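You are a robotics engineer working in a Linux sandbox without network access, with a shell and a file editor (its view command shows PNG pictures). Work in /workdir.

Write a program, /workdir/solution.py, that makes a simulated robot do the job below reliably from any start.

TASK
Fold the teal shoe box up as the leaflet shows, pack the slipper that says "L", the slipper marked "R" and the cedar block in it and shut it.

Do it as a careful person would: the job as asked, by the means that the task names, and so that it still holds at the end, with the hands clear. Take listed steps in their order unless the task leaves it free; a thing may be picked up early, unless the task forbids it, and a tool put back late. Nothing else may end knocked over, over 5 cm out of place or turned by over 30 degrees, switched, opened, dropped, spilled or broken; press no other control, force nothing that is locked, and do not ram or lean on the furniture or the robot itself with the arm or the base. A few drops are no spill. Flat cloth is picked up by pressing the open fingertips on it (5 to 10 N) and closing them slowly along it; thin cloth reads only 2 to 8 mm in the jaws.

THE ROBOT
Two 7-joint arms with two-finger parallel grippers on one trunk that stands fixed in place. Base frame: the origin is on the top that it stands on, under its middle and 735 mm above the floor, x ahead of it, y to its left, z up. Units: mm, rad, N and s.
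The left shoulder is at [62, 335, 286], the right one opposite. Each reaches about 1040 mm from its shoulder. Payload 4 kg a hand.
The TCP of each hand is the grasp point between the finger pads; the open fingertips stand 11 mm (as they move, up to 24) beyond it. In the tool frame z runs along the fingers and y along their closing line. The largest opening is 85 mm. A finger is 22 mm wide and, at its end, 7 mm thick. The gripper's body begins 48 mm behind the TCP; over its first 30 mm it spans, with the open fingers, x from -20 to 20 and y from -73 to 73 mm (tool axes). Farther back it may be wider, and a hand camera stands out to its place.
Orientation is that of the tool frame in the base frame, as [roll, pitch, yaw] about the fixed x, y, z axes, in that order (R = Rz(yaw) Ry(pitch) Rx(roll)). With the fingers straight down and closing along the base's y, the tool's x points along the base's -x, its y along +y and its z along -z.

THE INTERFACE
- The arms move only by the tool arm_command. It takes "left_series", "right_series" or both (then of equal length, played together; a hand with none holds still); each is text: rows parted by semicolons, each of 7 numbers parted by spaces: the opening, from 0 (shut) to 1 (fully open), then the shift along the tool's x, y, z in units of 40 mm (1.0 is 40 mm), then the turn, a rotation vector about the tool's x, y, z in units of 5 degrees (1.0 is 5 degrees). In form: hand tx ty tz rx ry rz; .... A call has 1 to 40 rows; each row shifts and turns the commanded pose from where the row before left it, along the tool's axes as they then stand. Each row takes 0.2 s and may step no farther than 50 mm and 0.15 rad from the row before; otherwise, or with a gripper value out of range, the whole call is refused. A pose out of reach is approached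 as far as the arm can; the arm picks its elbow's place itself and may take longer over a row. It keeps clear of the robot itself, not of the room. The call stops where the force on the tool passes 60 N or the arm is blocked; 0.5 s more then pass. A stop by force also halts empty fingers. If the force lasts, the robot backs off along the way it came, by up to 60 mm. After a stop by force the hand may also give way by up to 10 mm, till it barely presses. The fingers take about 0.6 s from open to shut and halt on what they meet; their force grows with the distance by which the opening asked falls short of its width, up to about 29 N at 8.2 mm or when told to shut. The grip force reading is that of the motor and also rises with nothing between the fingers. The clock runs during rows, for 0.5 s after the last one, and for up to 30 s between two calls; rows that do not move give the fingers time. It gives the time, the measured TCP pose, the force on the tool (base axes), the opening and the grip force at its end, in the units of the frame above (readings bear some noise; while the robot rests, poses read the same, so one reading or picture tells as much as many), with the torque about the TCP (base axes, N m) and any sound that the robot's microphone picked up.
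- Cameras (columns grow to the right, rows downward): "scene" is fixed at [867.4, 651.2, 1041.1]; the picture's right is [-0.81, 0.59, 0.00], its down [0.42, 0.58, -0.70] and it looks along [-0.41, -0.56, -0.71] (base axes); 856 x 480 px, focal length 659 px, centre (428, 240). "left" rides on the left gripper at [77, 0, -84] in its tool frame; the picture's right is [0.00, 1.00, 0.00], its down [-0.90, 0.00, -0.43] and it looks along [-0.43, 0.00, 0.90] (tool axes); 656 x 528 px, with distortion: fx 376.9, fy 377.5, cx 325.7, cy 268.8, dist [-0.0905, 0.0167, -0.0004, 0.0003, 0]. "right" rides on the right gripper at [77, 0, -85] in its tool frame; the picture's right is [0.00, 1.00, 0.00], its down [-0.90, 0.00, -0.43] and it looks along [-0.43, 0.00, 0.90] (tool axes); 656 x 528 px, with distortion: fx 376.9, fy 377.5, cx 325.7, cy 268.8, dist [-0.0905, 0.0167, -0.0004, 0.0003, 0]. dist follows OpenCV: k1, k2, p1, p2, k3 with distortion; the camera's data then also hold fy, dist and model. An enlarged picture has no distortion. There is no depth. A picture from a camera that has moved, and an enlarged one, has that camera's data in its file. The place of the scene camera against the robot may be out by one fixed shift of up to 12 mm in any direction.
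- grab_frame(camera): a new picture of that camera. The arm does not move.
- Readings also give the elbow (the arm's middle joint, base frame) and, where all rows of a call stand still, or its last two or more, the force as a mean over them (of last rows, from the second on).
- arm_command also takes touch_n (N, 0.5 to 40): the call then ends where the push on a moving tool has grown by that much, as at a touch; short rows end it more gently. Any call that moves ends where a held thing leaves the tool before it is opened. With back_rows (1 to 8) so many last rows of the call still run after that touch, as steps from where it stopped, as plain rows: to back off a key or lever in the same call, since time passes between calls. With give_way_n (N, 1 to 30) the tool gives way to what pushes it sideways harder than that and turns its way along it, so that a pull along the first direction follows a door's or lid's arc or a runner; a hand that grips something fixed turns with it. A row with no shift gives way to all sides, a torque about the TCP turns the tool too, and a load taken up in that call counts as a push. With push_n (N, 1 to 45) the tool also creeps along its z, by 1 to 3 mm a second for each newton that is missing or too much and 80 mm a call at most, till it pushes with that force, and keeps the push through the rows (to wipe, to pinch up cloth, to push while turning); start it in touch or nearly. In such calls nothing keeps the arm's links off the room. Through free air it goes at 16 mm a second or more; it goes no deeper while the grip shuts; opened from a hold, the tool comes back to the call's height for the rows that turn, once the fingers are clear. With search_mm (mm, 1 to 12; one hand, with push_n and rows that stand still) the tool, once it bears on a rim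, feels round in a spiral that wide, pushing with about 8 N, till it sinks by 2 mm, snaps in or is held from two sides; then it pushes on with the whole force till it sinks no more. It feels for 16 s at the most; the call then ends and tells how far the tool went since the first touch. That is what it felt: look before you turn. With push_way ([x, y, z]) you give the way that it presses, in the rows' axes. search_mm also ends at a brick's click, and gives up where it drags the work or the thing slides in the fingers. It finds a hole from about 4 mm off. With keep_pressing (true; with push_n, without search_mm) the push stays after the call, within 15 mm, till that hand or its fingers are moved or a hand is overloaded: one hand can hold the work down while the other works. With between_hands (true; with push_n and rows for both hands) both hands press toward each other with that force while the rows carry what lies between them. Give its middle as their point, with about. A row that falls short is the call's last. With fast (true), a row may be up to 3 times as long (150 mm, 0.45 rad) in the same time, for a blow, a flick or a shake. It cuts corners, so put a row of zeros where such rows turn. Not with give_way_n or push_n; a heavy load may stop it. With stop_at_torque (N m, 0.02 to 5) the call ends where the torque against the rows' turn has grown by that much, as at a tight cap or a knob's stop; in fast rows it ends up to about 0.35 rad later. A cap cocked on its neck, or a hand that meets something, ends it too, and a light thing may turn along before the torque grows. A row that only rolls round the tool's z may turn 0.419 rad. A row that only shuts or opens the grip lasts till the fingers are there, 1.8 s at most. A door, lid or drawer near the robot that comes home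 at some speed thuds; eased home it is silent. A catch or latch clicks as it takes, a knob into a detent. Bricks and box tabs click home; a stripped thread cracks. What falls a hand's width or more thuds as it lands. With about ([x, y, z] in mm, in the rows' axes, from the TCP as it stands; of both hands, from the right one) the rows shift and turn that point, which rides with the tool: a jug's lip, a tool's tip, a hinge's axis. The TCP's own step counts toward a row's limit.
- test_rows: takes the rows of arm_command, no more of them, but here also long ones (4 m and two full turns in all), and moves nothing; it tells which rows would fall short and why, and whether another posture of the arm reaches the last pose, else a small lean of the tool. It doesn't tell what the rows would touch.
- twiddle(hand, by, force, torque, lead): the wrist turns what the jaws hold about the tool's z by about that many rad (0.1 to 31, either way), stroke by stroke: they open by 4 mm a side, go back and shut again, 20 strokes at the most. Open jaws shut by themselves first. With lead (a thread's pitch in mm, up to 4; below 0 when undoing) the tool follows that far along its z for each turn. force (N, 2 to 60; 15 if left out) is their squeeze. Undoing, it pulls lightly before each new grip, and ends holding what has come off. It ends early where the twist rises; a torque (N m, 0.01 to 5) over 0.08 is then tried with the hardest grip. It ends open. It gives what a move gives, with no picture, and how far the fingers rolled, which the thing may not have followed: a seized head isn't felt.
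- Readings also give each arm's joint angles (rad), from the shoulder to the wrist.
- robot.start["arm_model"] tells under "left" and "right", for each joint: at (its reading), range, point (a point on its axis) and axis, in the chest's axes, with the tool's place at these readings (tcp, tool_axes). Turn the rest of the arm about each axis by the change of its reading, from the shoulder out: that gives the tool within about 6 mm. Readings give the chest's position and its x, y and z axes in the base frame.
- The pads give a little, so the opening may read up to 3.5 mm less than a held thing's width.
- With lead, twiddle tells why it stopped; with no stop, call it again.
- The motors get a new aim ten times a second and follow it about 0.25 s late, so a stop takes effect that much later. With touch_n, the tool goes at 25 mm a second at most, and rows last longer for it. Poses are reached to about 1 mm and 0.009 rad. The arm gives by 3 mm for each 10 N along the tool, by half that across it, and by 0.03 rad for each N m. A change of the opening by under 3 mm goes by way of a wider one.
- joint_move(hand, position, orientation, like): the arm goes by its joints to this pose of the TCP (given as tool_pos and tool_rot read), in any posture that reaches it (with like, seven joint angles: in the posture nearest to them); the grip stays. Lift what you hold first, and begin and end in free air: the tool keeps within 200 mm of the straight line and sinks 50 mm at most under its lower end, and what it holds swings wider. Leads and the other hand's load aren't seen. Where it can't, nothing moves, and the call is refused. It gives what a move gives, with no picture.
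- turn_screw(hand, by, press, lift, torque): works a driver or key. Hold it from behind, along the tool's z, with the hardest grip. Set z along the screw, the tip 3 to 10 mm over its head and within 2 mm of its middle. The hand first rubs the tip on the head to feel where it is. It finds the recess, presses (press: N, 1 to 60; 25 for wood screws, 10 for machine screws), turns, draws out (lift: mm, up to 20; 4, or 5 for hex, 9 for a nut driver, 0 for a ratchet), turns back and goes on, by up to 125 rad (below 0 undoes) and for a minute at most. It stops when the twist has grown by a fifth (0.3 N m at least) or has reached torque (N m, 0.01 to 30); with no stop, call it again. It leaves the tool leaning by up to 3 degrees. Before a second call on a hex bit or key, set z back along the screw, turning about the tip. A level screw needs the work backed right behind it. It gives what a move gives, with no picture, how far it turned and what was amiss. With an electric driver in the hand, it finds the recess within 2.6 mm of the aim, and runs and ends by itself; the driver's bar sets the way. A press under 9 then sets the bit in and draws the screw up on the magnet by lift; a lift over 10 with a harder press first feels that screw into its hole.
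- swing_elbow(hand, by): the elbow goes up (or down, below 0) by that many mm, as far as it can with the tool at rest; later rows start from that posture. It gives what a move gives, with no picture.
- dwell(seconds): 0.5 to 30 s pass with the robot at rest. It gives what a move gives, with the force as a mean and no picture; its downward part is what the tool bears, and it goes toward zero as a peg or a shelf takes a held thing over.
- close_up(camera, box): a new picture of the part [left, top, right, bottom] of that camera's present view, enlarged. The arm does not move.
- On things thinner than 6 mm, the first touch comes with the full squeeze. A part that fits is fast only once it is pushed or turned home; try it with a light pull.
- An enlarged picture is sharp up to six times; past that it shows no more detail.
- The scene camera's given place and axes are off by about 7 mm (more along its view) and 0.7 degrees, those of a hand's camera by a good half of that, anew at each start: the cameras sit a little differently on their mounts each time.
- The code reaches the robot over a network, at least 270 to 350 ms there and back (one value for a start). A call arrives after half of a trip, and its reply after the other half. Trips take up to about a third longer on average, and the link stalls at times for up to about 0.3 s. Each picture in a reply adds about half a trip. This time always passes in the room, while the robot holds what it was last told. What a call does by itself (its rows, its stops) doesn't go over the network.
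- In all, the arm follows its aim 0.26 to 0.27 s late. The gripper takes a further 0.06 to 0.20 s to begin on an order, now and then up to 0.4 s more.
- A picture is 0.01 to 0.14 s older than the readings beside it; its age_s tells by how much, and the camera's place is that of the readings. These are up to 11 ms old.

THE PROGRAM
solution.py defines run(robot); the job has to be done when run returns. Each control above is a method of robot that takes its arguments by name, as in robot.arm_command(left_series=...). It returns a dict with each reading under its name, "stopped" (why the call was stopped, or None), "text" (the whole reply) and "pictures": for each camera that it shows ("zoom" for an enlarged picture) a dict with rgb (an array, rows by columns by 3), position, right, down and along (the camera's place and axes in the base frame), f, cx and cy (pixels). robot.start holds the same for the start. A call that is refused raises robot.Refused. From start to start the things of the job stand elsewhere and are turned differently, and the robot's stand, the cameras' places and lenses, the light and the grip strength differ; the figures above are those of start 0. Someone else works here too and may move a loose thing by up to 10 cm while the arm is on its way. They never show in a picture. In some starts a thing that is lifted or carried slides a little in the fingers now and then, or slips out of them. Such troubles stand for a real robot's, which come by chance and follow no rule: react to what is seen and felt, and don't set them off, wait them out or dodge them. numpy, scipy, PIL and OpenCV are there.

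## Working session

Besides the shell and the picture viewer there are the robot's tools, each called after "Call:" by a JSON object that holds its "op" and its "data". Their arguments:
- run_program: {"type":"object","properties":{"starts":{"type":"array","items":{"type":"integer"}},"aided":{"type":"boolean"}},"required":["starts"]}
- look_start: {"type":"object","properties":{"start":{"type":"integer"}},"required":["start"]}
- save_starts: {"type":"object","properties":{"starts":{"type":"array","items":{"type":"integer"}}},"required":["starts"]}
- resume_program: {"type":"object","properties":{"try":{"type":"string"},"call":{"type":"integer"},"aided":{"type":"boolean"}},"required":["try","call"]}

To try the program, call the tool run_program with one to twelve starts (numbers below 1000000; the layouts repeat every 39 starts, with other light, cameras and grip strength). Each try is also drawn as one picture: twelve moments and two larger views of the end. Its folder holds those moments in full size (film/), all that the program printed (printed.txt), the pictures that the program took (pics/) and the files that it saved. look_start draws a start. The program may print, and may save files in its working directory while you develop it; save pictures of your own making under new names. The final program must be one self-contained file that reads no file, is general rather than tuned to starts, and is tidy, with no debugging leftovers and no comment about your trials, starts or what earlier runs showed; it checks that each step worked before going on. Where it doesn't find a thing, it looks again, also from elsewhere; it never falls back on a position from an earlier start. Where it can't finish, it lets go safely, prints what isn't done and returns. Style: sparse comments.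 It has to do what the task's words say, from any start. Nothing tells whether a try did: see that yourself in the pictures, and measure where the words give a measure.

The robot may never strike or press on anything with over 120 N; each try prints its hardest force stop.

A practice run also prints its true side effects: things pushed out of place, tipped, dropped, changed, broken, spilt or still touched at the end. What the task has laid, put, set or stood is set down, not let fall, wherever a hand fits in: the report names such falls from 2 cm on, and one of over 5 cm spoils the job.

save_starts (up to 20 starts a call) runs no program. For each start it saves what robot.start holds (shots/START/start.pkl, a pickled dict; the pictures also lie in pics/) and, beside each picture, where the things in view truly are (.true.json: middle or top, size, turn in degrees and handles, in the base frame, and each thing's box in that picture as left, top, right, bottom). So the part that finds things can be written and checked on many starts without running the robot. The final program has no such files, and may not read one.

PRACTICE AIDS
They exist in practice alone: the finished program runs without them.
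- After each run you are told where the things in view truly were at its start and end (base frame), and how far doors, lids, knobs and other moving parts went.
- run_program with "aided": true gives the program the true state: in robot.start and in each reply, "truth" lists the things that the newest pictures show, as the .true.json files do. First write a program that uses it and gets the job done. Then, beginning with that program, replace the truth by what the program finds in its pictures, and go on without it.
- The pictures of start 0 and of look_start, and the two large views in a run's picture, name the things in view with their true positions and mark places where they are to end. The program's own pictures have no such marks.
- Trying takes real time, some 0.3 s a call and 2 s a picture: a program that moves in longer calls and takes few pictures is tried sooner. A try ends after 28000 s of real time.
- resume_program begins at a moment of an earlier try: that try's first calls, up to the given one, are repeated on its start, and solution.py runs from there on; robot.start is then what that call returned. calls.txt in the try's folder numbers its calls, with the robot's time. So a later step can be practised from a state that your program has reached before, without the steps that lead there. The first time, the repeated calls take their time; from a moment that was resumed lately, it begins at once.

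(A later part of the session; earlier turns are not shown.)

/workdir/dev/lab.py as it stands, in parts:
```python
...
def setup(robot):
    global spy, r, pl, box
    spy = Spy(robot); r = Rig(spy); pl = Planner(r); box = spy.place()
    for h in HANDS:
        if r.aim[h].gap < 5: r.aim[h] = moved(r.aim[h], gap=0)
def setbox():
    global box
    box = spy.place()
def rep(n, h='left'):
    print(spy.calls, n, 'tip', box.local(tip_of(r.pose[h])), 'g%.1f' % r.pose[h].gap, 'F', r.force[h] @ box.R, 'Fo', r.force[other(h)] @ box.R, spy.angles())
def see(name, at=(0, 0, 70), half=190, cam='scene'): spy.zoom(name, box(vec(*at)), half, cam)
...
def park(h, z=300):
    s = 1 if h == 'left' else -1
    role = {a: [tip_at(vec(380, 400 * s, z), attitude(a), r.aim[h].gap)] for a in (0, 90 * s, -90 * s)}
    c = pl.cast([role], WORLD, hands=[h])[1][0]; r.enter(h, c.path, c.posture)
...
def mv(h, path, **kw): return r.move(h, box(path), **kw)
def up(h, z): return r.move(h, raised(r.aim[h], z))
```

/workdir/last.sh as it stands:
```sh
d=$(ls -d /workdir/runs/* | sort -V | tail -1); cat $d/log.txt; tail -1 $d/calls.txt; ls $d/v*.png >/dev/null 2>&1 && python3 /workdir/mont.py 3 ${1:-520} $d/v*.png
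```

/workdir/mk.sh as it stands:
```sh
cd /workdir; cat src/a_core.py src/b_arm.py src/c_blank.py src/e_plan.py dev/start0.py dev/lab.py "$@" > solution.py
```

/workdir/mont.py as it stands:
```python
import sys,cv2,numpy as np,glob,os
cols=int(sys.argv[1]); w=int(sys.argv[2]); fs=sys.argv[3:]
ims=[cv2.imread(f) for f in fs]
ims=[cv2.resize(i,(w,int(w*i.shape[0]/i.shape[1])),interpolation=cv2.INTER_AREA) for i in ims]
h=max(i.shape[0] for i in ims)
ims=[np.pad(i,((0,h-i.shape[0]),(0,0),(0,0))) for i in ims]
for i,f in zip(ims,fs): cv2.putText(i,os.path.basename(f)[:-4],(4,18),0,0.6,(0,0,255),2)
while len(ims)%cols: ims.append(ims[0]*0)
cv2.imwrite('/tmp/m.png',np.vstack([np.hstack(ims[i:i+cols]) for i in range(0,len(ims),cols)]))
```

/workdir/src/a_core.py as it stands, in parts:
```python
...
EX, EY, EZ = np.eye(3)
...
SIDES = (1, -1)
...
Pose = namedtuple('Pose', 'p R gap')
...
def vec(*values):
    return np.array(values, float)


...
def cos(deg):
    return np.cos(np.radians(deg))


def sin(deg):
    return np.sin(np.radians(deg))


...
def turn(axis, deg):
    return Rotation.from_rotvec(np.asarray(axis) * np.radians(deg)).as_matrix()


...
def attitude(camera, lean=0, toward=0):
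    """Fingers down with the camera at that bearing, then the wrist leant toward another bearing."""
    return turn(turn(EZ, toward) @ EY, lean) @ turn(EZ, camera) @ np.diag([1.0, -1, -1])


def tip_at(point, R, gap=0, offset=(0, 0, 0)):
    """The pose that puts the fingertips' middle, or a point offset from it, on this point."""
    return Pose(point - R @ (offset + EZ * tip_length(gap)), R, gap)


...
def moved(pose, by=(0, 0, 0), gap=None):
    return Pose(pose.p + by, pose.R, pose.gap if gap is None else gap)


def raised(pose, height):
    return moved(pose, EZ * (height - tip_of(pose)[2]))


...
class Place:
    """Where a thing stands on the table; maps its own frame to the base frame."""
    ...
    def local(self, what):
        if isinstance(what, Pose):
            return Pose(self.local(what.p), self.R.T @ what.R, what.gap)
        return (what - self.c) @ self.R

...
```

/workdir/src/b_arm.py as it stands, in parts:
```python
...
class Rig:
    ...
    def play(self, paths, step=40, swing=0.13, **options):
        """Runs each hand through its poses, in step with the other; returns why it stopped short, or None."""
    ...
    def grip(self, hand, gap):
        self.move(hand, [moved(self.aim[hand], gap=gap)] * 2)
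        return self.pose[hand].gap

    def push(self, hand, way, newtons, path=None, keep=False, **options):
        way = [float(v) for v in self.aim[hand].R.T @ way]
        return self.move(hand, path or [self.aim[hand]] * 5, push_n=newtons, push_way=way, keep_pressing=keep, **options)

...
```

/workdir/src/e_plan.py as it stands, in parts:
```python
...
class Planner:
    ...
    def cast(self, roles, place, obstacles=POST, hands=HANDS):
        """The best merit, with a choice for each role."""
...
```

```bash
cd /workdir && sh last.sh 856
```

```text
cast 0.29 [('left', 0, 0.29), ('right', ((-45, 55), 180, 15, 180), 0.27)] 0.1s
6 table tip [164.9  30.6  -0.8] g0.0 F [-0.1  1.3  3.1] Fo [-1.4 -5.  29.8] box [280, -57, 2] a13 t0 
7 push tip [158.2  30.   -0.3] g0.0 F [10.7  0.2  0.8] Fo [-0.9 -5.1 30.4] box [280, -57, 2] a13 t0 
8 pried tip [142.   30.3  45.7] g0.0 F [13.1  0.9  6.1] Fo [-2.2 -5.6 30.8] box [280, -57, 2] a13 t0 fw=39
9 over tip [ 37.4 -44.3  41.5] g0.0 F [7.6 3.3 5.5] Fo [-4.1 -4.2 30.3] box [279, -57, 2] a13 t0 fw=140 lfe=-9 rfe=-9
11 front tip [103.3 -44.5 149.7] g0.0 F [-0.3  0.1 -0.4] Fo [ 0.5 -0.  -1.1] box [279, -57, 2] a13 t0 fw=72 lfe=-1 rfe=-1
cast 0.30 [('right', (45, 90), 0.3)] 0.0s
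15 pinch tip [72.5 44.8 11.2] g0.0 F [-0.7 -0.2  3. ] Fo [ 0.  -1.2 -0.9] box [263, -60, 2] a13 t0 fw=25
16 shift tip [181.8 -44.2  11.4] g0.0 F [-0.8  0.2  2.8] Fo [-1.2  0.2 -0.5] box [369, -89, 2] a-8 t0 fw=22
18 shifted tip [ 73.9  42.7 148.5] g40.1 F [-0.7 -0.7  1.1] Fo [ 0.6 -0.2  0.1] box [386, -90, 2] a-9 t0 fw=39
cast 0.32 [('left', 0, 0.29), ('right', ((-60, -95), 0, 0, 0), 0.29)] 0.1s
25 table tip [-104.6  194.8   -0.5] g0.0 F [0.9 0.1 1. ] Fo [-2.5 -2.6 29.9] box [386, -90, 2] a-9 t0 
26 push tip [-105.3  185.    -0.4] g0.0 F [ 1.5 10.5  3.3] Fo [-2.2 -3.7 29.6] box [386, -90, 2] a-8 t0 
27 pried tip [-106.6  170.    42.5] g0.0 F [-2.4 13.9  8.6] Fo [-2.2 -4.2 31.2] box [385, -90, 2] a-8 t0 rbe=38
28 over tip [-104.9   64.6   22.9] g0.0 F [0.3 0.7 0.8] Fo [-2.7 -5.  30.5] box [385, -90, 2] a-8 t0 rbe=158
29 flat tip [-104.4   64.8    8.8] g0.0 F [-1.1  2.2  7.6] Fo [-2.3 -5.1 30.2] box [385, -90, 2] a-8 t0 rbe=172
31 ear tip [-103.8  131.4  148.8] g0.0 F [-0.1 -0.7  0.1] Fo [0.4 0.8 0.2] box [385, -90, 2] a-8 t0 fw=40 rbe=95
cast 0.30 [('left', (45, 90), 0.3)] 0.0s
35 pinch tip [75.  41.4 12. ] g0.1 F [-0.5  0.3 -0.2] Fo [-0.3  0.7  0.4] box [385, -90, 2] a-8 t0 fw=39
36 shift tip [42.7 90.5 13. ] g0.1 F [-0.4 -0.8  1.1] Fo [-0.2  0.6  0.1] box [385, -90, 2] a-8 t0 
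38 shifted tip [ 42.6  90.2 148.3] g40.0 F [0.3 0.5 0.8] Fo [0.1 0.3 0.3] box [385, -90, 2] a-8 t0 
cast -0.73 [('left', 0, 0.29), ('right', ((-60, 95), 0, 15, 270), 0.26)] 0.1s
40 109.4 s arm_command
```

```bash
cd /workdir && cat > dev/ops.py <<'E'
def holds(points, z=150, leans=(0, 15)):
    role = {}
    for lean in leans:
        for p in points:
            for cam in range(0, 360, 45 if lean else 90):
                for sg in (SIDES if lean else [1]):
                    pose = tip_at(vec(*p, 9 + 11 * sin(lean)), attitude(cam, lean * sg, cam))
                    role[p, cam, lean * sg] = [raised(pose, z), pose]
    return role
def hold(c, n=30):
    mv(c.hand, c.path[1:], step=30); r.push(c.hand, -EZ, n, keep=True)
def face(point, out, flip=0, lean=0):
    return tip_at(point + turn(EZ, out) @ EX * 11 + EZ * 6.5 * abs(sin(lean)), attitude(out + flip, lean, 0))
def pry(h, out, L, upto=36, force=12):
    n = box.R @ turn(EZ, out) @ EX
    r.push(h, -EZ, 3)
    r.push(h, -n, force); rep('push', h)
    a = r.aim[h]
    arc = [moved(a, n * L * (cos(t) - 1) + EZ * L * sin(t)) for t in np.arange(0, upto + .1, 1.5 * 73 / L)]
    r.push(h, -n, force, arc + [moved(arc[-1], -n * d) for d in range(1, 7)]); rep('pried', h)
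def front_wall(top=144):
    def on(a, y, flip): return face(vec(74 + 58 * cos(a) + 1.5 * sin(a), y, 1.5 + 58 * sin(a) - 1.5 * cos(a)), 0, flip)
    best = []
    for s in SIDES:
        role = {f: [face(vec(154, -30 * s, 150), 0, f), face(vec(154, -30 * s, 6), 0, f), on(70, -30 * s, f), on(90, 45 * s, f)] + [on(a, 45 * s, f) for a in (105, 120, 132, top, 120, 95, 70)] + [face(vec(100, 45 * s, 150), 0, f)] for f in (0, 180)}
        roles = [role, holds([(-45, -55 * s)])]
        best.append((pl.cast(roles, box)[0], s, roles))
    w, o = cast(*max(best)[2]); hold(o); h = w.hand
    mv(h, w.path[1], step=30); pry(h, 0, 73)
    mv(h, w.path[2:8], step=10); rep('over', h)
    mv(h, w.path[8:], step=20); up(o.hand, 150); rep('front', h); setbox()
def pinches(ys=(45, -45), z=150, low=30):
    role = {}
    for y in ys:
        for cam in (90, -90):
            R = attitude(cam); pose = Pose(vec(92, y, low + 24), R, 70)
            role[y, cam] = [raised(pose, z), pose, Pose(vec(76, y, low + 24), R, 60), Pose(vec(74, y, low + 24), R, 0)]
    return role
def shift(x, y, a):
    goal = Place(x, y, a)
    way = [Place(*(box.c + (goal.c - box.c) * t)[:2], box.angle + (a - box.angle) * t) for t in np.linspace(0.2, 1, 5)]
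    role = {k: p + [box.local(w(p[-1])) for w in way] for k, p in pinches().items()}
    c, = cast(role); h = c.hand
    mv(h, c.path[1:4], step=30); r.grip(h, 0); rep('pinch', h); mv(h, c.path[4:], step=20, swing=0.1); rep('shift', h)
    r.grip(h, 70); up(h, 150); setbox(); rep('shifted', h)
def back_ear(s, top=160):
    role = {}
    for lean in (0, 15, 25):
        for f in (0, 180):
            at = lambda y, z: face(vec(-104, s * y, z), 90 * s, f, lean)
            on = lambda a: at(105 + 52 * cos(a) + 1.5 * sin(a), 1.5 + 52 * sin(a) - 1.5 * cos(a))
            role[f, lean] = [at(182, 150), at(182, 6)] + [on(a) for a in (65, 90, 115, 135, 148, top, 135, 110, 80)] + [at(125, 150)]
    w, o = cast(role, holds([(-70, -90 * s)], leans=(0, 15, 22))); hold(o); h = w.hand
    mv(h, w.path[1], step=30); pry(h, 90 * s, 70)
    mv(h, w.path[2:8], step=10); rep('over', h)
    r.push(h, -EZ, 8, [r.aim[h]] * 8); rep('flat', h)
    mv(h, w.path[8:], step=20); up(o.hand, 150); rep('ear', h); setbox()
def front_ear(s, top=168):
    role = {}
    for cam in (90 * s, 0, 180):
        def on(a, z=28):
            d = vec(-sin(a), s * cos(a), 0); n = vec(cos(a), s * sin(a), 0)
            return tip_at(vec(74, 105 * s, z) + 45 * d + n * (1.5 + 12 * (abs(cos(a)) + abs(sin(a)))), attitude(cam))
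        role[cam] = [on(-45, 150), on(-45)] + [on(a) for a in (0, 30, 60, 90, 120, 145, top, 145, 115, 80)] + [on(80, 150)]
    w, o = cast(role, pinches([-70 * s], low=8)); h = w.hand
    mv(o.hand, o.path[1:4], step=30); r.grip(o.hand, 0); r.push(o.hand, -EZ, 20, keep=True); rep('pinch', o.hand); setbox()
    mv(h, w.path[1], step=30); mv(h, w.path[2:9], step=10); rep('over', h)
    mv(h, w.path[9:], step=20); r.grip(o.hand, 70); up(o.hand, 150); rep('ear', h); setbox()
E
cat > dev/e8.py <<'E'
def run(robot):
    setup(robot); front_wall()
    shift(385, -85, 0)
    back_ear(1); back_ear(-1); front_ear(1); front_ear(-1)
    park('left'); park('right'); see('ears', half=280); rep('end')
E
sh mk.sh dev/ops.py dev/e8.py
```

```text
(no output)
```

Call:
{"op": "run_program", "data": {"starts": [14], "aided": true}}

```text
start 14: the program ran to its end; ended at 189 s after 70 calls; force stops 0; side effects: none; picture: runs/017_start14/film.png
truly, at the start (base frame, mm): teal shoe box middle [280.0, -57.0, 2.0], turned 103.0 degrees; slipper middle [218.0, 381.0, 25.0], turned 21.0 degrees; teal shoe box inside top [276.0, -58.0, 3.0], turned 103.0 degrees; slipper middle [250.0, 293.0, 25.0], turned 18.0 degrees; cedar block middle [361.0, 383.0, 17.0], turned -66.0 degrees; teal shoe box right front ear middle [356.0, 103.0, 2.0], turned to -0.0 degrees (shut 90.0, open 0.0); teal shoe box front wall middle [388.0, -32.0, 2.0], turned to 0.0 degrees (shut 90.0, open 0.0); teal shoe box right outer wall middle [248.0, 84.0, 2.0], turned to 0.0 degrees (shut 90.0, open 0.0); teal shoe box right wall top middle [239.0, 123.0, 2.0], turned to 0.0 degrees (shut 90.0, open 0.0); teal shoe box right inner wall middle [230.0, 162.0, 2.0], turned to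 0.0 degrees (shut 90.0, open 0.0); teal shoe box left front ear middle [418.0, -168.0, 2.0], turned to -0.0 degrees (shut 90.0, open 0.0); teal shoe box right back ear middle [143.0, 54.0, 2.0], turned to 0.0 degrees (shut 90.0, open 0.0); teal shoe box back wall middle [172.0, -82.0, 2.0], turned to -0.0 degrees (shut 90.0, open 0.0); teal shoe box left outer wall middle [313.0, -198.0, 2.0], turned to 0.0 degrees (shut 90.0, open 0.0); teal shoe box left wall top middle [322.0, -237.0, 2.0], turned to 0.0 degrees (shut 90.0, open 0.0); teal shoe box left back ear middle [205.0, -217.0, 2.0], turned to 0.0 degrees (shut 90.0, open 0.0)
truly, at the end (base frame, mm): teal shoe box middle [372.0, -32.0, 2.0], turned 93.0 degrees; slipper middle [218.0, 381.0, 25.0], turned 21.0 degrees; teal shoe box inside top [368.0, -32.0, 3.0], turned 93.0 degrees; slipper middle [250.0, 293.0, 25.0], turned 18.0 degrees; cedar block middle [361.0, 383.0, 17.0], turned -66.0 degrees; white work board middle [276.0, 352.0, 4.0], turned -70.0 degrees; teal shoe box left inner wall middle [384.0, -256.0, 2.0], turned to 0.0 degrees (shut 90.0, open 0.0); teal shoe box left wall top middle [382.0, -217.0, 2.0], turned to 0.0 degrees (shut 90.0, open 0.0); teal shoe box right inner wall middle [360.0, 192.0, 2.0], turned to 0.0 degrees (shut 90.0, open 0.0); teal shoe box left front ear middle [430.0, -135.0, 45.0], turned to 89.0 degrees (shut 90.0, open 0.0); teal shoe box left outer wall middle [380.0, -177.0, 2.0], turned to 0.0 degrees (shut 90.0, open 0.0); teal shoe box right wall top middle [362.0, 152.0, 2.0], turned to 0.0 degrees (shut 90.0, open 0.0); teal shoe box left back ear middle [270.0, -177.0, 2.0], turned to 0.1 degrees (shut 90.0, open 0.0); teal shoe box right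 front ear middle [418.0, 77.0, 45.0], turned to 87.1 degrees (shut 90.0, open 0.0); teal shoe box right outer wall middle [364.0, 113.0, 2.0], turned to 0.0 degrees (shut 90.0, open 0.0)
truly, parts that move: teal shoe box right front ear turns from 90 (shut) to 0 (open) degrees: -0 at the start, -11.2 to 167.7 on the way, 87.1 at the end; teal shoe box front wall turns from 90 (shut) to 0 (open) degrees: 0 at the start, 0 to 141.2 on the way, 72.8 at the end; teal shoe box right outer wall turns from 90 (shut) to 0 (open) degrees: 0 at the start, 0 to 0.3 on the way, 0 at the end; teal shoe box right wall top turns from 90 (shut) to 0 (open) degrees: 0 at the start, 0 to 0 on the way, 0 at the end; teal shoe box right inner wall turns from 90 (shut) to 0 (open) degrees: 0 at the start, 0 to 0 on the way, 0 at the end; teal shoe box left front ear turns from 90 (shut) to 0 (open) degrees: -0 at the start, -11.2 to 168.3 on the way, 89 at the end; teal shoe box right back ear turns from 90 (shut) to 0 (open) degrees: 0 at the start, 0 to 172 on the way, 94.5 at the end; teal shoe box back wall turns from 90 (shut) to 0 (open) degrees: -0 at the start, -0.1 to 0.3 on the way, -0 at the end
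```

```bash
cd /workdir && sed -i 's/mont.py 3 ${1:-520}/mont.py ${2:-3} ${1:-520}/' last.sh && sh last.sh 856 1
```

```text
cast 0.30 [('left', 0, 0.29), ('right', ((-45, 55), 180, 15), 0.27)] 0.0s
7 push tip [158.2  30.1   0. ] g0.0 F [11.   0.7  0. ] Fo [-1.9 -4.1 30.4] box [280, -57, 2] a13 t0 
8 pried tip [142.2  30.4  45.5] g0.0 F [12.8  1.1  5.8] Fo [-2.8 -4.9 30.9] box [280, -57, 2] a13 t0 fw=39
9 over tip [ 36.6 -45.1  40.6] g0.0 F [8.7 2.5 6. ] Fo [-3.3 -3.6 29.8] box [280, -57, 2] a13 t0 fw=141 lfe=-11 rfe=-11
11 front tip [104.  -45.2 149.3] g0.0 F [-0.4 -0.1 -0.3] Fo [ 0.  -0.3  0. ] box [280, -57, 2] a13 t0 fw=72 lfe=-1 rfe=-1
cast 0.30 [('right', (45, 90), 0.3)] 0.0s
15 pinch tip [73.  44.3 26.4] g2.9 F [ 0.2 -1.4  1.6] Fo [-0.7  0.1  0.4] box [279, -57, 2] a13 t0 fw=90
16 shift tip [177.9 -26.2  26.6] g2.9 F [ 0.9 -0.4  0.4] Fo [0.5 0.1 0.1] box [385, -87, 2] a0 t0 
18 shifted tip [ 74.2  45.6 148. ] g70.5 F [ 0.1 -0.6 -0.1] Fo [-0.3  0.   0.1] box [385, -87, 2] a0 t0 fw=72
cast 0.32 [('left', (0, 0), 0.29), ('right', ((-70, -90), 0, 0), 0.29)] 0.1s
26 push tip [-105.1  185.2    1.7] g0.0 F [ 1.4 12.6  4. ] Fo [-1.8 -3.  29.6] box [384, -86, 2] a1 t0 
27 pried tip [-105.6  168.9   44.6] g0.0 F [-2.  12.4  8.9] Fo [-2.9 -4.5 28.9] box [384, -86, 2] a1 t0 rbe=39
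28 over tip [-104.2   62.3   20.6] g0.0 F [-0.6 -0.2  0.9] Fo [-2.5 -2.8 29.4] box [384, -86, 2] a1 t0 rbe=161
29 flat tip [-104.5   62.6    9.5] g0.0 F [-1.3  1.5  6.9] Fo [-1.6 -3.1 30. ] box [384, -86, 2] a1 t0 rbe=172
31 ear tip [-104.5  130.4  147.3] g0.0 F [-0.5 -0.1  0. ] Fo [ 0.  -0.1 -0.8] box [384, -86, 2] a1 t0 rbe=95
cast 0.31 [('right', (0, 15), 0.28), ('left', ((-70, 90), 90, 0), 0.3)] 0.1s
39 push tip [-102.1 -180.8    1.9] g0.0 F [ 0.4 -5.5 -0.2] Fo [-2.  -5.6 28. ] box [381, -81, 2] a1 t0 rbe=103
40 pried tip [-102.9  -78.8   43. ] g0.0 F [ 0.1 -0.7  0.9] Fo [-2.4  2.4 13.5] box [377, -31, 2] a2 t0 lbe=1 rbe=95
41 over tip [-101.5  -68.    22. ] g0.0 F [0.5 0.1 0.7] Fo [-1.3  2.5 14.8] box [377, -31, 2] a2 t0 
42 flat tip [-101.9  -67.7    3.2] g0.0 F [-0.7 -0.2  3.7] Fo [-1.9  2.  13. ] box [377, -31, 2] a2 t0 lbe=0
44 ear tip [-102.3 -135.6  151.5] g0.0 F [ 1.3 -0.  -0.5] Fo [ 0.4  0.3 -0.2] box [377, -31, 2] a2 t0 
cast 0.25 [('left', 90, 0.3), ('right', (-70, -90), 0.27)] 0.0s
51 pinch tip [ 74.3 -69.7   5.9] g2.9 F [-5.4 -2.6 19.5] Fo [-0.5 -0.6  0.4] box [377, -31, 2] a2 t0 fw=90
53 over tip [48.8 64.6 29.4] g0.0 F [-2.1  3.   4.5] Fo [-3.6 -1.6 19.4] box [378, -31, 2] a2 t0 fw=89 rfe=168
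56 ear tip [ 31.5 128.1 149.1] g0.0 F [-0.1  0.6  0.5] Fo [ 0.2 -0.   0. ] box [374, -31, 2] a2 t0 fw=72 rfe=87
cast 0.26 [('right', -90, 0.3), ('left', (70, 90), 0.3)] 0.0s
61 pinch tip [74.2 70.6  5.7] g3.0 F [-5.6  4.6 21.1] Fo [-0.6  0.1 -1.7] box [374, -31, 2] a2 t0 fw=90 rbe=94
63 over tip [ 46.9 -66.   26.6] g0.0 F [-5.4 -5.7  8.3] Fo [-2.3  3.5 19.9] box [376, -32, 2] a3 t0 fw=89 lfe=168
66 ear tip [  33.4 -128.6  144.6] g0.0 F [-0.5  0.3  0.2] Fo [ 0.5  0.8 -0.1] box [372, -32, 2] a3 t0 fw=73 lfe=89
70 end tip [ 29.7 431.4 296.1] g69.8 F [ 0.5 -0.1  0.3] Fo [-0.2 -0.2 -0.5] box [372, -32, 2] a3 t0 
70 188.8 s close_up
```

View /tmp/m.png

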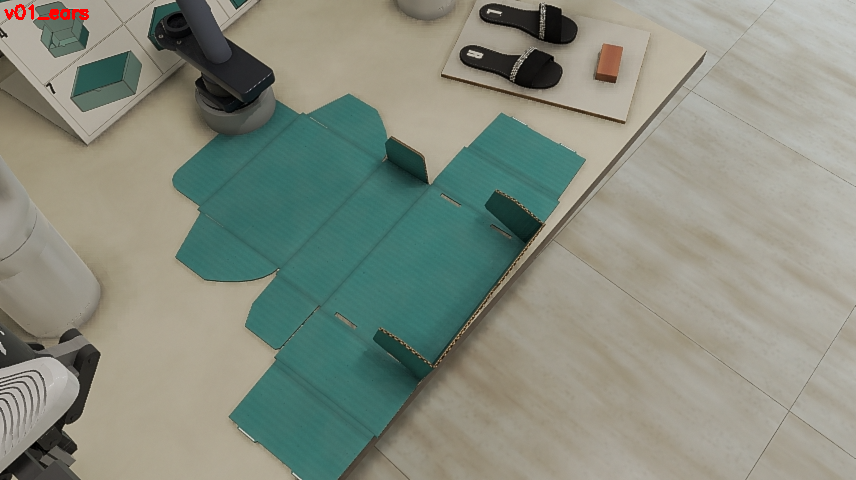

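```bash
cd /workdir && cat >> dev/ops.py <<'E'
def both(cs_, sl, **kw): return r.play({c.hand: box(c.path[sl]) for c in cs_}, **kw)
def back_ears(top=165, bite=2.5):
    roles = []
    for s in SIDES:
        role = {}
        for lean in (0, 12, 22):
            at = lambda y, z: face(vec(-104, s * y, z), 90 * s, 0, lean)
            on = lambda a: at(105 + 46 * cos(a) + 1.5 * sin(a), 1.5 + 46 * sin(a) - 1.5 * cos(a))
            role[lean] = [at(184, 150), at(184, 5), at(184, -0.5), at(175 - bite, -0.5)] + [at(105 + 70 * cos(a) - bite + 1.5 * sin(a), 70 * sin(a) - 0.5) for a in (8, 16, 24, 32, 38)] + [on(a) for a in (68, 90, 115, 135, 150, top, 172, 150, 120, 85)] + [at(125, 150)]
        roles.append(role)
    cs_ = cast(*roles); h = cs_[0].hand
    both(cs_, slice(1, 2), step=30)
    for a, b, st in ((2, 3, 3), (3, 4, 3), (4, 5, 2), (5, 9, 3), (9, 10, 5), (10, 16, 8)):
        both(cs_, slice(a, b), step=st); rep(b, h)
    both(cs_, slice(16, None), step=25); rep('ears', h); setbox()
def side_crease(bite=2):
    roles = []
    for s in SIDES:
        role = {}
        at = lambda y, z: face(vec(0, s * y, z), 90 * s)
        role[0] = [at(270, 150), at(270, 5), at(270, -0.5), at(260 - bite / 2, -0.5)] + [at(184 + 76 * cos(a) - bite + 1.5 * sin(a), 76 * sin(a) - 0.5) for a in (3, 10, 20, 30, 40)] + [at(184 + 50 * cos(a) + 1.5, 50 * sin(a) + 5) for a in (70, 90, 120, 145, 165, 145, 110, 80)] + [at(210, 150)]
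        roles.append(role)
    cs_ = cast(*roles); h = cs_[0].hand
    both(cs_, slice(1, 2), step=30)
    for a, b, st in ((2, 3, 3), (3, 4, 3), (4, 6, 2), (6, 9, 3), (9, 10, 5), (10, 11, 8), (11, 12, 8), (12, 14, 8)):
        both(cs_, slice(a, b), step=st); rep(b, h)
        if b in (10, 14): see('crease', half=260)
    both(cs_, slice(14, None), step=25); rep('sides', h); setbox(); see('crease', half=260)
E
cat > dev/e8.py <<'E'
def run(robot):
    setup(robot)
    back_ears(); front_ear(1); front_ear(-1); side_crease()
    park('left'); park('right'); see('ears', half=280); rep('end')
E
sh mk.sh dev/ops.py dev/e8.py
```

```text
(no output)
```

Call:
{"op": "resume_program", "data": {"try": "017_start14", "call": 18, "aided": true}}

```text
start 14: the program ran to its end; ended at 175 s after 51 calls; force stops 0; side effects: none; picture: runs/018_start14/film.png
truly, at the start (base frame, mm): teal shoe box middle [280.0, -57.0, 2.0], turned 103.0 degrees; slipper middle [218.0, 381.0, 25.0], turned 21.0 degrees; teal shoe box inside top [276.0, -58.0, 3.0], turned 103.0 degrees; slipper middle [250.0, 293.0, 25.0], turned 18.0 degrees; cedar block middle [361.0, 383.0, 17.0], turned -66.0 degrees; teal shoe box right front ear middle [356.0, 103.0, 2.0], turned to -0.0 degrees (shut 90.0, open 0.0); teal shoe box front wall middle [388.0, -32.0, 2.0], turned to 0.0 degrees (shut 90.0, open 0.0); teal shoe box right outer wall middle [248.0, 84.0, 2.0], turned to 0.0 degrees (shut 90.0, open 0.0); teal shoe box right wall top middle [239.0, 123.0, 2.0], turned to 0.0 degrees (shut 90.0, open 0.0); teal shoe box right inner wall middle [230.0, 162.0, 2.0], turned to 0.0 degrees (shut 90.0, open 0.0); teal shoe box left front ear middle [418.0,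 -168.0, 2.0], turned to -0.0 degrees (shut 90.0, open 0.0); teal shoe box right back ear middle [143.0, 54.0, 2.0], turned to 0.0 degrees (shut 90.0, open 0.0); teal shoe box back wall middle [172.0, -82.0, 2.0], turned to -0.0 degrees (shut 90.0, open 0.0); teal shoe box left outer wall middle [313.0, -198.0, 2.0], turned to 0.0 degrees (shut 90.0, open 0.0); teal shoe box left wall top middle [322.0, -237.0, 2.0], turned to 0.0 degrees (shut 90.0, open 0.0); teal shoe box left back ear middle [205.0, -217.0, 2.0], turned to 0.0 degrees (shut 90.0, open 0.0)
truly, at the end (base frame, mm): teal shoe box middle [358.0, -41.0, 2.0], turned 97.0 degrees; slipper middle [218.0, 381.0, 25.0], turned 21.0 degrees; teal shoe box inside top [354.0, -42.0, 3.0], turned 97.0 degrees; slipper middle [250.0, 293.0, 25.0], turned 18.0 degrees; cedar block middle [361.0, 383.0, 17.0], turned -66.0 degrees; teal shoe box left inner wall middle [384.0, -249.0, 33.0], turned to 46.5 degrees (shut 90.0, open 0.0); white work board middle [276.0, 352.0, 4.0], turned -70.0 degrees; teal shoe box left wall top middle [381.0, -225.0, 3.0], turned to 7.4 degrees (shut 90.0, open 0.0); teal shoe box right inner wall middle [331.0, 176.0, 20.0], turned to 26.0 degrees (shut 90.0, open 0.0); teal shoe box left front ear middle [424.0, -140.0, 46.0], turned to 88.0 degrees (shut 90.0, open 0.0); teal shoe box left outer wall middle [376.0, -185.0, 2.0], turned to 0.6 degrees (shut 90.0, open 0.0); teal shoe box left back ear middle [267.0, -192.0, 10.0], turned to 13.9 degrees (shut 90.0, open 0.0); teal shoe box right wall top middle [335.0, 142.0, 2.0], turned to 4.0 degrees (shut 90.0, open 0.0); teal shoe box right front ear middle [398.0, 69.0, 46.0], turned to 91.3 degrees (shut 90.0,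 open 0.0); teal shoe box right outer wall middle [340.0, 102.0, 2.0], turned to 0.1 degrees (shut 90.0, open 0.0); teal shoe box left lid wing middle [154.0, -193.0, 2.0], turned to 0.1 degrees (shut 90.0, open 0.0)
truly, parts that move: teal shoe box right front ear turns from 90 (shut) to 0 (open) degrees: -0 at the start, -11.2 to 158.5 on the way, 91.3 at the end; teal shoe box front wall turns from 90 (shut) to 0 (open) degrees: 0 at the start, 0 to 141.2 on the way, 71.5 at the end; teal shoe box right outer wall turns from 90 (shut) to 0 (open) degrees: 0 at the start, 0 to 2 on the way, 0.1 at the end; teal shoe box right wall top turns from 90 (shut) to 0 (open) degrees: 0 at the start, 0 to 17.2 on the way, 4 at the end; teal shoe box right inner wall turns from 90 (shut) to 0 (open) degrees: 0 at the start, 0 to 39.9 on the way, 26 at the end; teal shoe box left front ear turns from 90 (shut) to 0 (open) degrees: -0 at the start, -11.2 to 169.2 on the way, 88 at the end; teal shoe box right back ear turns from 90 (shut) to 0 (open) degrees: 0 at the start, 0 to 37.4 on the way, 22.5 at the end; teal shoe box back wall turns from 90 (shut) to 0 (open) degrees: -0 at the start, -2.2 to 0.1 on the way, -0 at the end
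```

```bash
cd /workdir && sh last.sh 640 2
```

```text
cast 0.30 [('left', 0, 0.29), ('right', 12, 0.27)] 0.1s
5 3 tip [-107.2  195.3   -0.5] g0.1 F [ 0.5 -0.4  2.2] Fo [-0.4  0.   0.4] box [385, -87, 2] a0 t0 fw=72 lfe=-1 rfe=-1
6 4 tip [-108.5  186.4   -0.6] g0.1 F [0.3 4.3 1.1] Fo [ 1.  -4.9  3. ] box [385, -86, 2] a0 t0 
7 5 tip [-108.1  186.1    8. ] g0.1 F [0.  2.3 0.4] Fo [ 0.3 -3.6  0.4] box [385, -86, 2] a0 t0 lbe=8 rbe=7
8 9 tip [-108.7  172.5   41.7] g0.1 F [-0.2  4.3  1.5] Fo [-1.1 -4.1  1.8] box [385, -86, 2] a0 t0 lbe=38 rbe=37
9 10 tip [-108.9  135.3   42.6] g0.1 F [-0.3  0.7 -0.5] Fo [0.7 0.3 0. ] box [387, -98, 2] a2 t0 lbe=14 rbe=23
10 16 tip [-109.5   71.4    8.1] g0.1 F [-0.7 -0.1  0.1] Fo [-0.3 -0.2  0. ] box [387, -98, 2] a2 t0 
11 ears tip [-106.5  136.4  148.6] g0.1 F [-0.5  0.1  0.2] Fo [0.7 0.3 0.8] box [387, -98, 2] a2 t0 
cast 0.25 [('left', 90, 0.3), ('right', (-70, -90), 0.27)] 0.0s
16 pinch tip [ 74.4 -69.7   6.7] g2.7 F [-3.8 -3.9 18.8] Fo [-0.3  0.1 -0.2] box [388, -99, 7] a2 t5 bw=-2 fw=94
18 over tip [43.3 64.5 28.4] g0.1 F [-2.8  2.7  3.6] Fo [-1.  -2.7 17.9] box [390, -98, 7] a1 t5 fw=95 rfe=158
21 ear tip [ 28.3 128.1 148.5] g0.1 F [-0.1 -0.1  0. ] Fo [-0.4 -0.4  0.6] box [385, -98, 2] a1 t0 bw=0 fw=72 rfe=91
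cast 0.26 [('right', -90, 0.3), ('left', (70, 90), 0.3)] 0.0s
26 pinch tip [68.9 70.   6.7] g2.6 F [-6.7  5.8 21.9] Fo [ 0.2 -0.  -1. ] box [379, -97, 2] a1 t0 fw=90
28 over tip [ 47.1 -64.7  26.4] g0.0 F [-4.7 -4.8  6.2] Fo [-2.8  3.7 20.2] box [382, -99, 2] a2 t0 fw=89 lfe=169
31 ear tip [  31.2 -127.   146.1] g0.0 F [-0.4  0.1  0.5] Fo [-0.2 -0.9 -0.6] box [378, -99, 2] a2 t0 fw=73 lfe=89
cast 0.33 [('left', 0, 0.3), ('right', 0, 0.3)] 0.1s
36 3 tip [ -0.  281.4  -0.3] g0.0 F [0.4 0.7 0.2] Fo [-2.1  0.3 10.5] box [378, -99, 2] a2 t0 
37 4 tip [  0.1 270.1  -0.2] g0.0 F [0.5 0.6 0.1] Fo [-0.4 -6.7 11.8] box [378, -99, 2] a2 t0 
38 6 tip [ -0.3 269.9  11.3] g0.0 F [-0.3  3.  -0.7] Fo [-0.  -3.7 -0.5] box [377, -99, 2] a2 t0 liw=1 low=2 lwt=1 riw=2 row=2 rwt=2
39 9 tip [ -1.3 254.4  48. ] g0.0 F [0.  6.1 2.2] Fo [ 0.6 -6.1  2.7] box [377, -98, 2] a2 t0 liw=18 low=0 lwt=20 riw=22 row=0 rwt=17
40 10 tip [ -0.1 215.5  53.2] g0.0 F [-1.5  3.8  3.9] Fo [-0.7 -2.3  0.8] box [377, -131, 2] a1 t0 liw=89 low=7 lwt=21 riw=40 rwt=6
43 11 tip [ -0.5 196.4  54.9] g0.0 F [-0.6 -0.7 -0.4] Fo [ 0.6 -0.3  0.1] box [365, -69, 2] a5 t0 fw=72 lfe=88 liw=58 low=2 lwt=9 rbe=22 rfe=90 riw=26 rwt=4
44 12 tip [  0.5 170.7  46.8] g0.0 F [-0.5  0.3 -0.5] Fo [ 0.4 -0.7  0.7] box [360, -47, 2] a7 t0 liw=59 low=1 lwt=10 rfe=92
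45 14 tip [  1.1 141.   27. ] g0.0 F [-4.5 -4.8 18.5] Fo [-9.  -6.6 48. ] box [359, -43, 2] a7 t0 fw=78 liw=86 low=0 lwt=-1 rfe=132
47 sides tip [ -0.1 220.9 150.2] g0.0 F [-0.4 -0.3 -0.1] Fo [ 0.5  0.4 -0.3] box [358, -41, 2] a7 t0 fw=72 liw=46 low=1 lwt=7 rfe=91
51 end tip [ 75.3 436.1 298.8] g0.0 F [-0.8  0.7  0.3] Fo [ 0.  -0.7 -0.3] box [358, -41, 2] a7 t0 
69 174.4 s close_up
```

View /tmp/m.png

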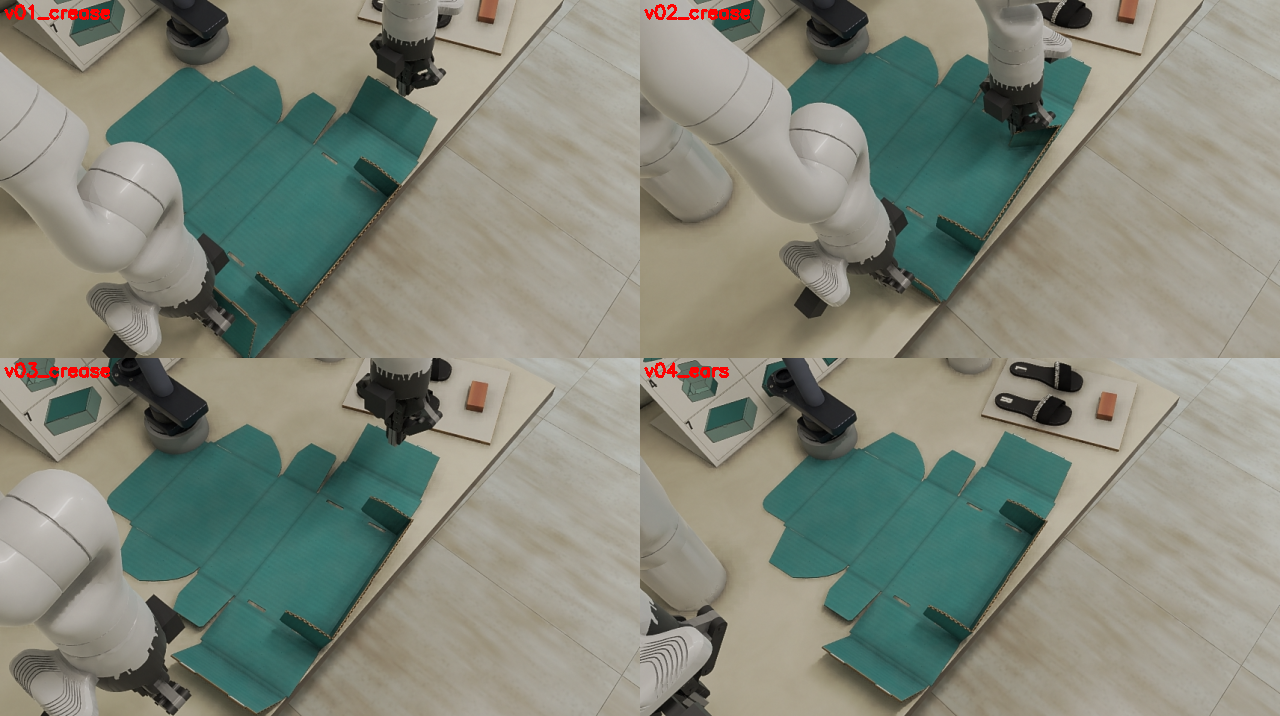

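```bash
cd /workdir && cat >> dev/ops.py <<'E'
def double_lift(crease, L, bite=3):
    """(distance, height) of the finger's lower edge"""
    edge = crease + L
    first = [(edge + 9, -0.3), (edge - bite, -0.3)] + [(crease + L * cos(a) - bite + 1.5 * sin(a), L * sin(a) - 0.5) for a in (8, 16, 24, 32, 38)]
    back = [(edge + 4, 30), (edge + 4, 1)]
    second = [(edge - bite - 1, 1)] + [(crease + L * cos(a) - bite + 1.5 * sin(a), L * sin(a) - 11) for a in (18, 26, 34, 42)]
    return first, back, second
def back_ears(top=165):
    roles = []
    for s in SIDES:
        role = {}
        for lean in (0, 12, 22):
            at = lambda y, z: face(vec(-104, s * y, z), 90 * s, 0, lean)
            on = lambda a: at(105 + 46 * cos(a) + 1.5 * sin(a), 1.5 + 46 * sin(a) - 1.5 * cos(a))
            role[lean] = [at(184, 150), at(184, 5)] + [at(*p) for part in double_lift(105, 70) for p in part] + [on(a) for a in (68, 90, 115, 135, 150, top, 172, 150, 120, 85)] + [at(125, 150)]
        roles.append(role)
    cs_ = cast(*roles); h = cs_[0].hand
    both(cs_, slice(1, 2), step=30)
    for a, b, st in ((2, 4, 3), (4, 9, 3), (9, 11, 15), (11, 16, 5), (16, 17, 6), (17, 23, 8)):
        both(cs_, slice(a, b), step=st); rep(b, h)
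    both(cs_, slice(23, None), step=25); rep('ears', h); setbox()
def side_crease():
    roles = []
    for s in SIDES:
        at = lambda y, z: face(vec(0, s * y, z), 90 * s)
        roles.append({0: [at(269, 150), at(269, 5)] + [at(*p) for part in double_lift(184, 76) for p in part] + [at(205, 30), at(192, 12), at(185, 4)] + [at(108 + 76 * cos(a), 76 * sin(a) + 1) for a in (10, 20, 30, 40)] + [at(130, 49), at(112, 49), at(185, 49), at(200, 170)]})
    cs_ = cast(*roles); h = cs_[0].hand
    both(cs_, slice(1, 2), step=30)
    for a, b, st in ((2, 4, 3), (4, 9, 3), (9, 11, 15), (11, 16, 5), (16, 17, 6), (17, 19, 6), (19, 21, 4), (21, 23, 4), (23, 24, 6), (24, 25, 6)):
        both(cs_, slice(a, b), step=st); rep(b, h)
        if b in (19, 25): see('crease', half=260)
    both(cs_, slice(25, None), step=25); rep('sides', h); setbox(); see('crease', half=260)
E
sed -i 's/^    back_ears(); front_ear/    shift(350, -85, 0); back_ears(); front_ear/' dev/e8.py
sh mk.sh dev/ops.py dev/e8.py
```

```text
(no output)
```

Call:
{"op": "resume_program", "data": {"try": "017_start14", "call": 18, "aided": true}}

```text
start 14: the program ran to its end; ended at 194 s after 60 calls; force stops 0; side effects: none; picture: runs/019_start14/film.png
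truly, at the start (base frame, mm): teal shoe box middle [280.0, -57.0, 2.0], turned 103.0 degrees; slipper middle [218.0, 381.0, 25.0], turned 21.0 degrees; teal shoe box inside top [276.0, -58.0, 3.0], turned 103.0 degrees; slipper middle [250.0, 293.0, 25.0], turned 18.0 degrees; cedar block middle [361.0, 383.0, 17.0], turned -66.0 degrees; teal shoe box right front ear middle [356.0, 103.0, 2.0], turned to -0.0 degrees (shut 90.0, open 0.0); teal shoe box front wall middle [388.0, -32.0, 2.0], turned to 0.0 degrees (shut 90.0, open 0.0); teal shoe box right outer wall middle [248.0, 84.0, 2.0], turned to 0.0 degrees (shut 90.0, open 0.0); teal shoe box right wall top middle [239.0, 123.0, 2.0], turned to 0.0 degrees (shut 90.0, open 0.0); teal shoe box right inner wall middle [230.0, 162.0, 2.0], turned to 0.0 degrees (shut 90.0, open 0.0); teal shoe box left front ear middle [418.0, -168.0, 2.0], turned to -0.0 degrees (shut 90.0, open 0.0); teal shoe box right back ear middle [143.0, 54.0, 2.0], turned to 0.0 degrees (shut 90.0, open 0.0); teal shoe box back wall middle [172.0, -82.0, 2.0], turned to -0.0 degrees (shut 90.0, open 0.0); teal shoe box left outer wall middle [313.0, -198.0, 2.0], turned to 0.0 degrees (shut 90.0, open 0.0); teal shoe box left wall top middle [322.0, -237.0, 2.0], turned to 0.0 degrees (shut 90.0, open 0.0); teal shoe box left back ear middle [205.0, -217.0, 2.0], turned to 0.0 degrees (shut 90.0, open 0.0)
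truly, at the end (base frame, mm): teal shoe box middle [341.0, -163.0, 2.0], turned 91.0 degrees; slipper middle [218.0, 381.0, 25.0], turned 21.0 degrees; teal shoe box inside top [337.0, -163.0, 3.0], turned 91.0 degrees; slipper middle [250.0, 293.0, 25.0], turned 18.0 degrees; cedar block middle [361.0, 383.0, 17.0], turned -66.0 degrees; teal shoe box left inner wall middle [343.0, -346.0, 39.0], turned to 87.3 degrees (shut 90.0, open 0.0); teal shoe box left front ear middle [396.0, -268.0, 46.0], turned to 89.0 degrees (shut 90.0, open 0.0); teal shoe box left wall top middle [343.0, -348.0, 3.0], turned to 10.2 degrees (shut 90.0, open 0.0); white work board middle [276.0, 352.0, 4.0], turned -70.0 degrees; teal shoe box left outer wall middle [343.0, -308.0, 2.0], turned to 0.3 degrees (shut 90.0, open 0.0); teal shoe box left back ear middle [233.0, -271.0, 35.0], turned to 87.0 degrees (shut 90.0, open 0.0); teal shoe box front wall middle [427.0, -162.0, 36.0], turned to 70.1 degrees (shut 90.0, open 0.0); teal shoe box back wall middle [230.0, -164.0, 2.0], turned to -0.0 degrees (shut 90.0, open 0.0); teal shoe box left lid wing middle [121.0, -290.0, 2.0], turned to 0.3 degrees (shut 90.0, open 0.0); teal shoe box right front ear middle [394.0, -55.0, 46.0], turned to 86.0 degrees (shut 90.0, open 0.0)
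truly, parts that move: teal shoe box right front ear turns from 90 (shut) to 0 (open) degrees: -0 at the start, -0.7 to 167.3 on the way, 86 at the end; teal shoe box front wall turns from 90 (shut) to 0 (open) degrees: 0 at the start, 0 to 89.9 on the way, 70.1 at the end; teal shoe box right outer wall turns from 90 (shut) to 0 (open) degrees: 0 at the start, -0.1 to 4.1 on the way, 0 at the end; teal shoe box right wall top turns from 90 (shut) to 0 (open) degrees: 0 at the start, -0.4 to 14.9 on the way, 0.7 at the end; teal shoe box right inner wall turns from 90 (shut) to 0 (open) degrees: 0 at the start, 0 to 22.5 on the way, 7.1 at the end; teal shoe box left front ear turns from 90 (shut) to 0 (open) degrees: -0 at the start, -0.7 to 167.5 on the way, 89 at the end; teal shoe box right back ear turns from 90 (shut) to 0 (open) degrees: 0 at the start, 0 to 170.3 on the way, 87 at the end; teal shoe box back wall turns from 90 (shut) to 0 (open) degrees: -0 at the start, -0.4 to 0.4 on the way, -0 at the end
```

```bash
cd /workdir && sh last.sh 640 2
```

```text
cast 0.30 [('right', (45, 90), 0.3)] 0.0s
4 pinch tip [73.8 45.1 29.5] g2.5 F [ 0.2 -0.2  1.3] Fo [ 0.2 -0.3 -0.3] box [385, -86, 2] a0 t0 fw=90 lfe=-1 rfe=-1
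5 shift tip [37.6 47.1 30.6] g2.5 F [ 0.  -0.7  0. ] Fo [ 0.2 -0.1 -1. ] box [348, -84, 2] a0 t0 fw=89
7 shifted tip [ 76.4  44.7 148.8] g70.2 F [-0.2 -0.1 -0.8] Fo [ 0.2  0.6 -0.2] box [349, -84, 2] a0 t0 fw=72
cast 0.28 [('left', 0, 0.29), ('right', 22, 0.26)] 0.1s
12 4 tip [-107.9  187.5   -0.4] g0.1 F [0.3 4.5 1.6] Fo [-0.1 -5.   0.7] box [348, -83, 2] a0 t0 
13 9 tip [-109.2  172.2   42.7] g0.1 F [-1.1  5.   0.6] Fo [-1.  -4.6  2.3] box [348, -83, 2] a0 t0 lbe=37 rbe=38
14 11 tip [-107.3  190.6    0.6] g0.1 F [ 0.  -0.2  0. ] Fo [1.7 0.3 0.8] box [348, -83, 2] a0 t0 lbe=14 rbe=14
15 16 tip [-108.5  167.2   35. ] g0.1 F [-0.2  0.6  0. ] Fo [-0.1 -0.7 -1.1] box [348, -84, 3] a0 t1 lbe=45 rbe=44
16 17 tip [-107.5  136.1   43.2] g0.1 F [0.9 1.  0.5] Fo [-0.8  0.7 -0.1] box [348, -83, 2] a0 t0 lbe=74 rbe=76
17 23 tip [-107.6   71.5   10. ] g0.1 F [ 0.  -0.6  0.6] Fo [ 0.4 -0.2 -0.1] box [349, -83, 2] a0 t0 lbe=170 rbe=170
18 ears tip [-107.6  138.5  150.3] g0.1 F [-0.2 -0.1 -0.5] Fo [ 0.5  0.6 -0.8] box [349, -83, 2] a0 t0 lbe=88 rbe=88
cast 0.25 [('left', 90, 0.3), ('right', (-70, -90), 0.27)] 0.0s
24 pinch tip [ 74.2 -70.1   6.2] g3.0 F [-5.  -2.7 20.7] Fo [0.5 0.3 0.7] box [349, -83, 2] a0 t0 fw=90
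26 over tip [48.5 64.  30. ] g0.1 F [-0.1  2.9  5.3] Fo [-4.4 -2.6 19.6] box [349, -83, 2] a0 t0 rfe=167
29 ear tip [ 33.3 127.4 149.5] g0.1 F [ 0.   0.9 -0.5] Fo [-0.3 -0.3  0.9] box [346, -83, 2] a0 t0 fw=72 rfe=87
cast 0.26 [('right', -90, 0.3), ('left', (70, 90), 0.3)] 0.0s
34 pinch tip [74.2 69.5  7.3] g2.7 F [-5.2  5.6 19.8] Fo [-0.6  0.2  0.2] box [346, -83, 2] a0 t0 fw=90
36 over tip [ 47.2 -65.   27.3] g0.0 F [-5.8 -4.7  8.2] Fo [-2.2  4.  17.5] box [348, -84, 2] a0 t0 fw=89 lfe=168
39 ear tip [  32.5 -129.1  147.1] g0.0 F [-0.5 -1.1  0.3] Fo [-0.6 -0.6 -1. ] box [344, -84, 2] a1 t0 fw=73 lfe=89
cast 0.33 [('left', 0, 0.3), ('right', 0, 0.3)] 0.1s
43 4 tip [  0.8 271.6  -0.5] g0.2 F [-1.1 10.  18.8] Fo [-1.1 -6.   7. ] box [344, -84, 2] a1 t0 
44 9 tip [ -0.7 256.9  40.5] g0.2 F [ 0.5 11.4  4.6] Fo [-0.6 -7.3  2.6] box [343, -86, 2] a1 t0 liw=22 lwt=15 rfe=86 riw=19 rwt=15
45 11 tip [  0.9 273.1  -0.6] g0.2 F [0.  1.7 9. ] Fo [-0.5  0.9  4.9] box [343, -87, 2] a1 t0 lfe=88 liw=6 lwt=0 rbe=87 riw=4 rwt=0
46 16 tip [ -1.3 257.1  35.3] g0.2 F [-1.5 17.5  8.9] Fo [ -0.6 -11.5   6.1] box [342, -85, 2] a1 t0 liw=28 lwt=12 riw=22 rwt=12
47 17 tip [  0.9 215.5  24.5] g0.2 F [0.5 3.4 0.4] Fo [-0.  -1.3  1.6] box [341, -133, 2] a1 t0 fw=72 lbe=87 liw=132 lwt=10 riw=14 row=2 rwt=7
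48 19 tip [  0.5 198.6  -0.6] g0.2 F [1.2 7.2 4. ] Fo [-1.6 -6.8 12.2] box [341, -155, 2] a1 t0 liw=154 lwt=26 riw=5 row=0 rwt=0
51 21 tip [  0.6 189.7  22. ] g0.2 F [ 0.2  0.8 -1. ] Fo [-0.7 -0.5  0.2] box [341, -162, 2] a1 t0 fw=71 lfe=96 liw=146 riw=8 row=4 rwt=2
52 23 tip [  0.2 175.9  44.1] g0.2 F [0.9 0.1 0.3] Fo [-0.4 -0.1 -0.1] box [341, -163, 2] a1 t0 fw=70 lfe=89 liw=87 riw=7 row=0 rwt=1
53 24 tip [ -1.1 138.9  43.6] g0.2 F [-0.1 -1.1  0.4] Fo [0.  0.4 0.7] box [341, -163, 2] a1 t0 
54 25 tip [  0.3 122.1  43.6] g0.2 F [-0.1  0.   0.3] Fo [ 0.2 -0.   0.6] box [341, -163, 2] a1 t0 
56 sides tip [  0.2 210.6 165.1] g0.2 F [-0.5 -0.6  0.1] Fo [-0.  -1.  -0.7] box [341, -163, 2] a1 t0 
60 end tip [ 49.4 561.3 293.9] g0.2 F [-0.1  0.  -0.5] Fo [-0.4 -0.3 -0.4] box [341, -163, 2] a1 t0 lwt=10
78 193.2 s close_up
```

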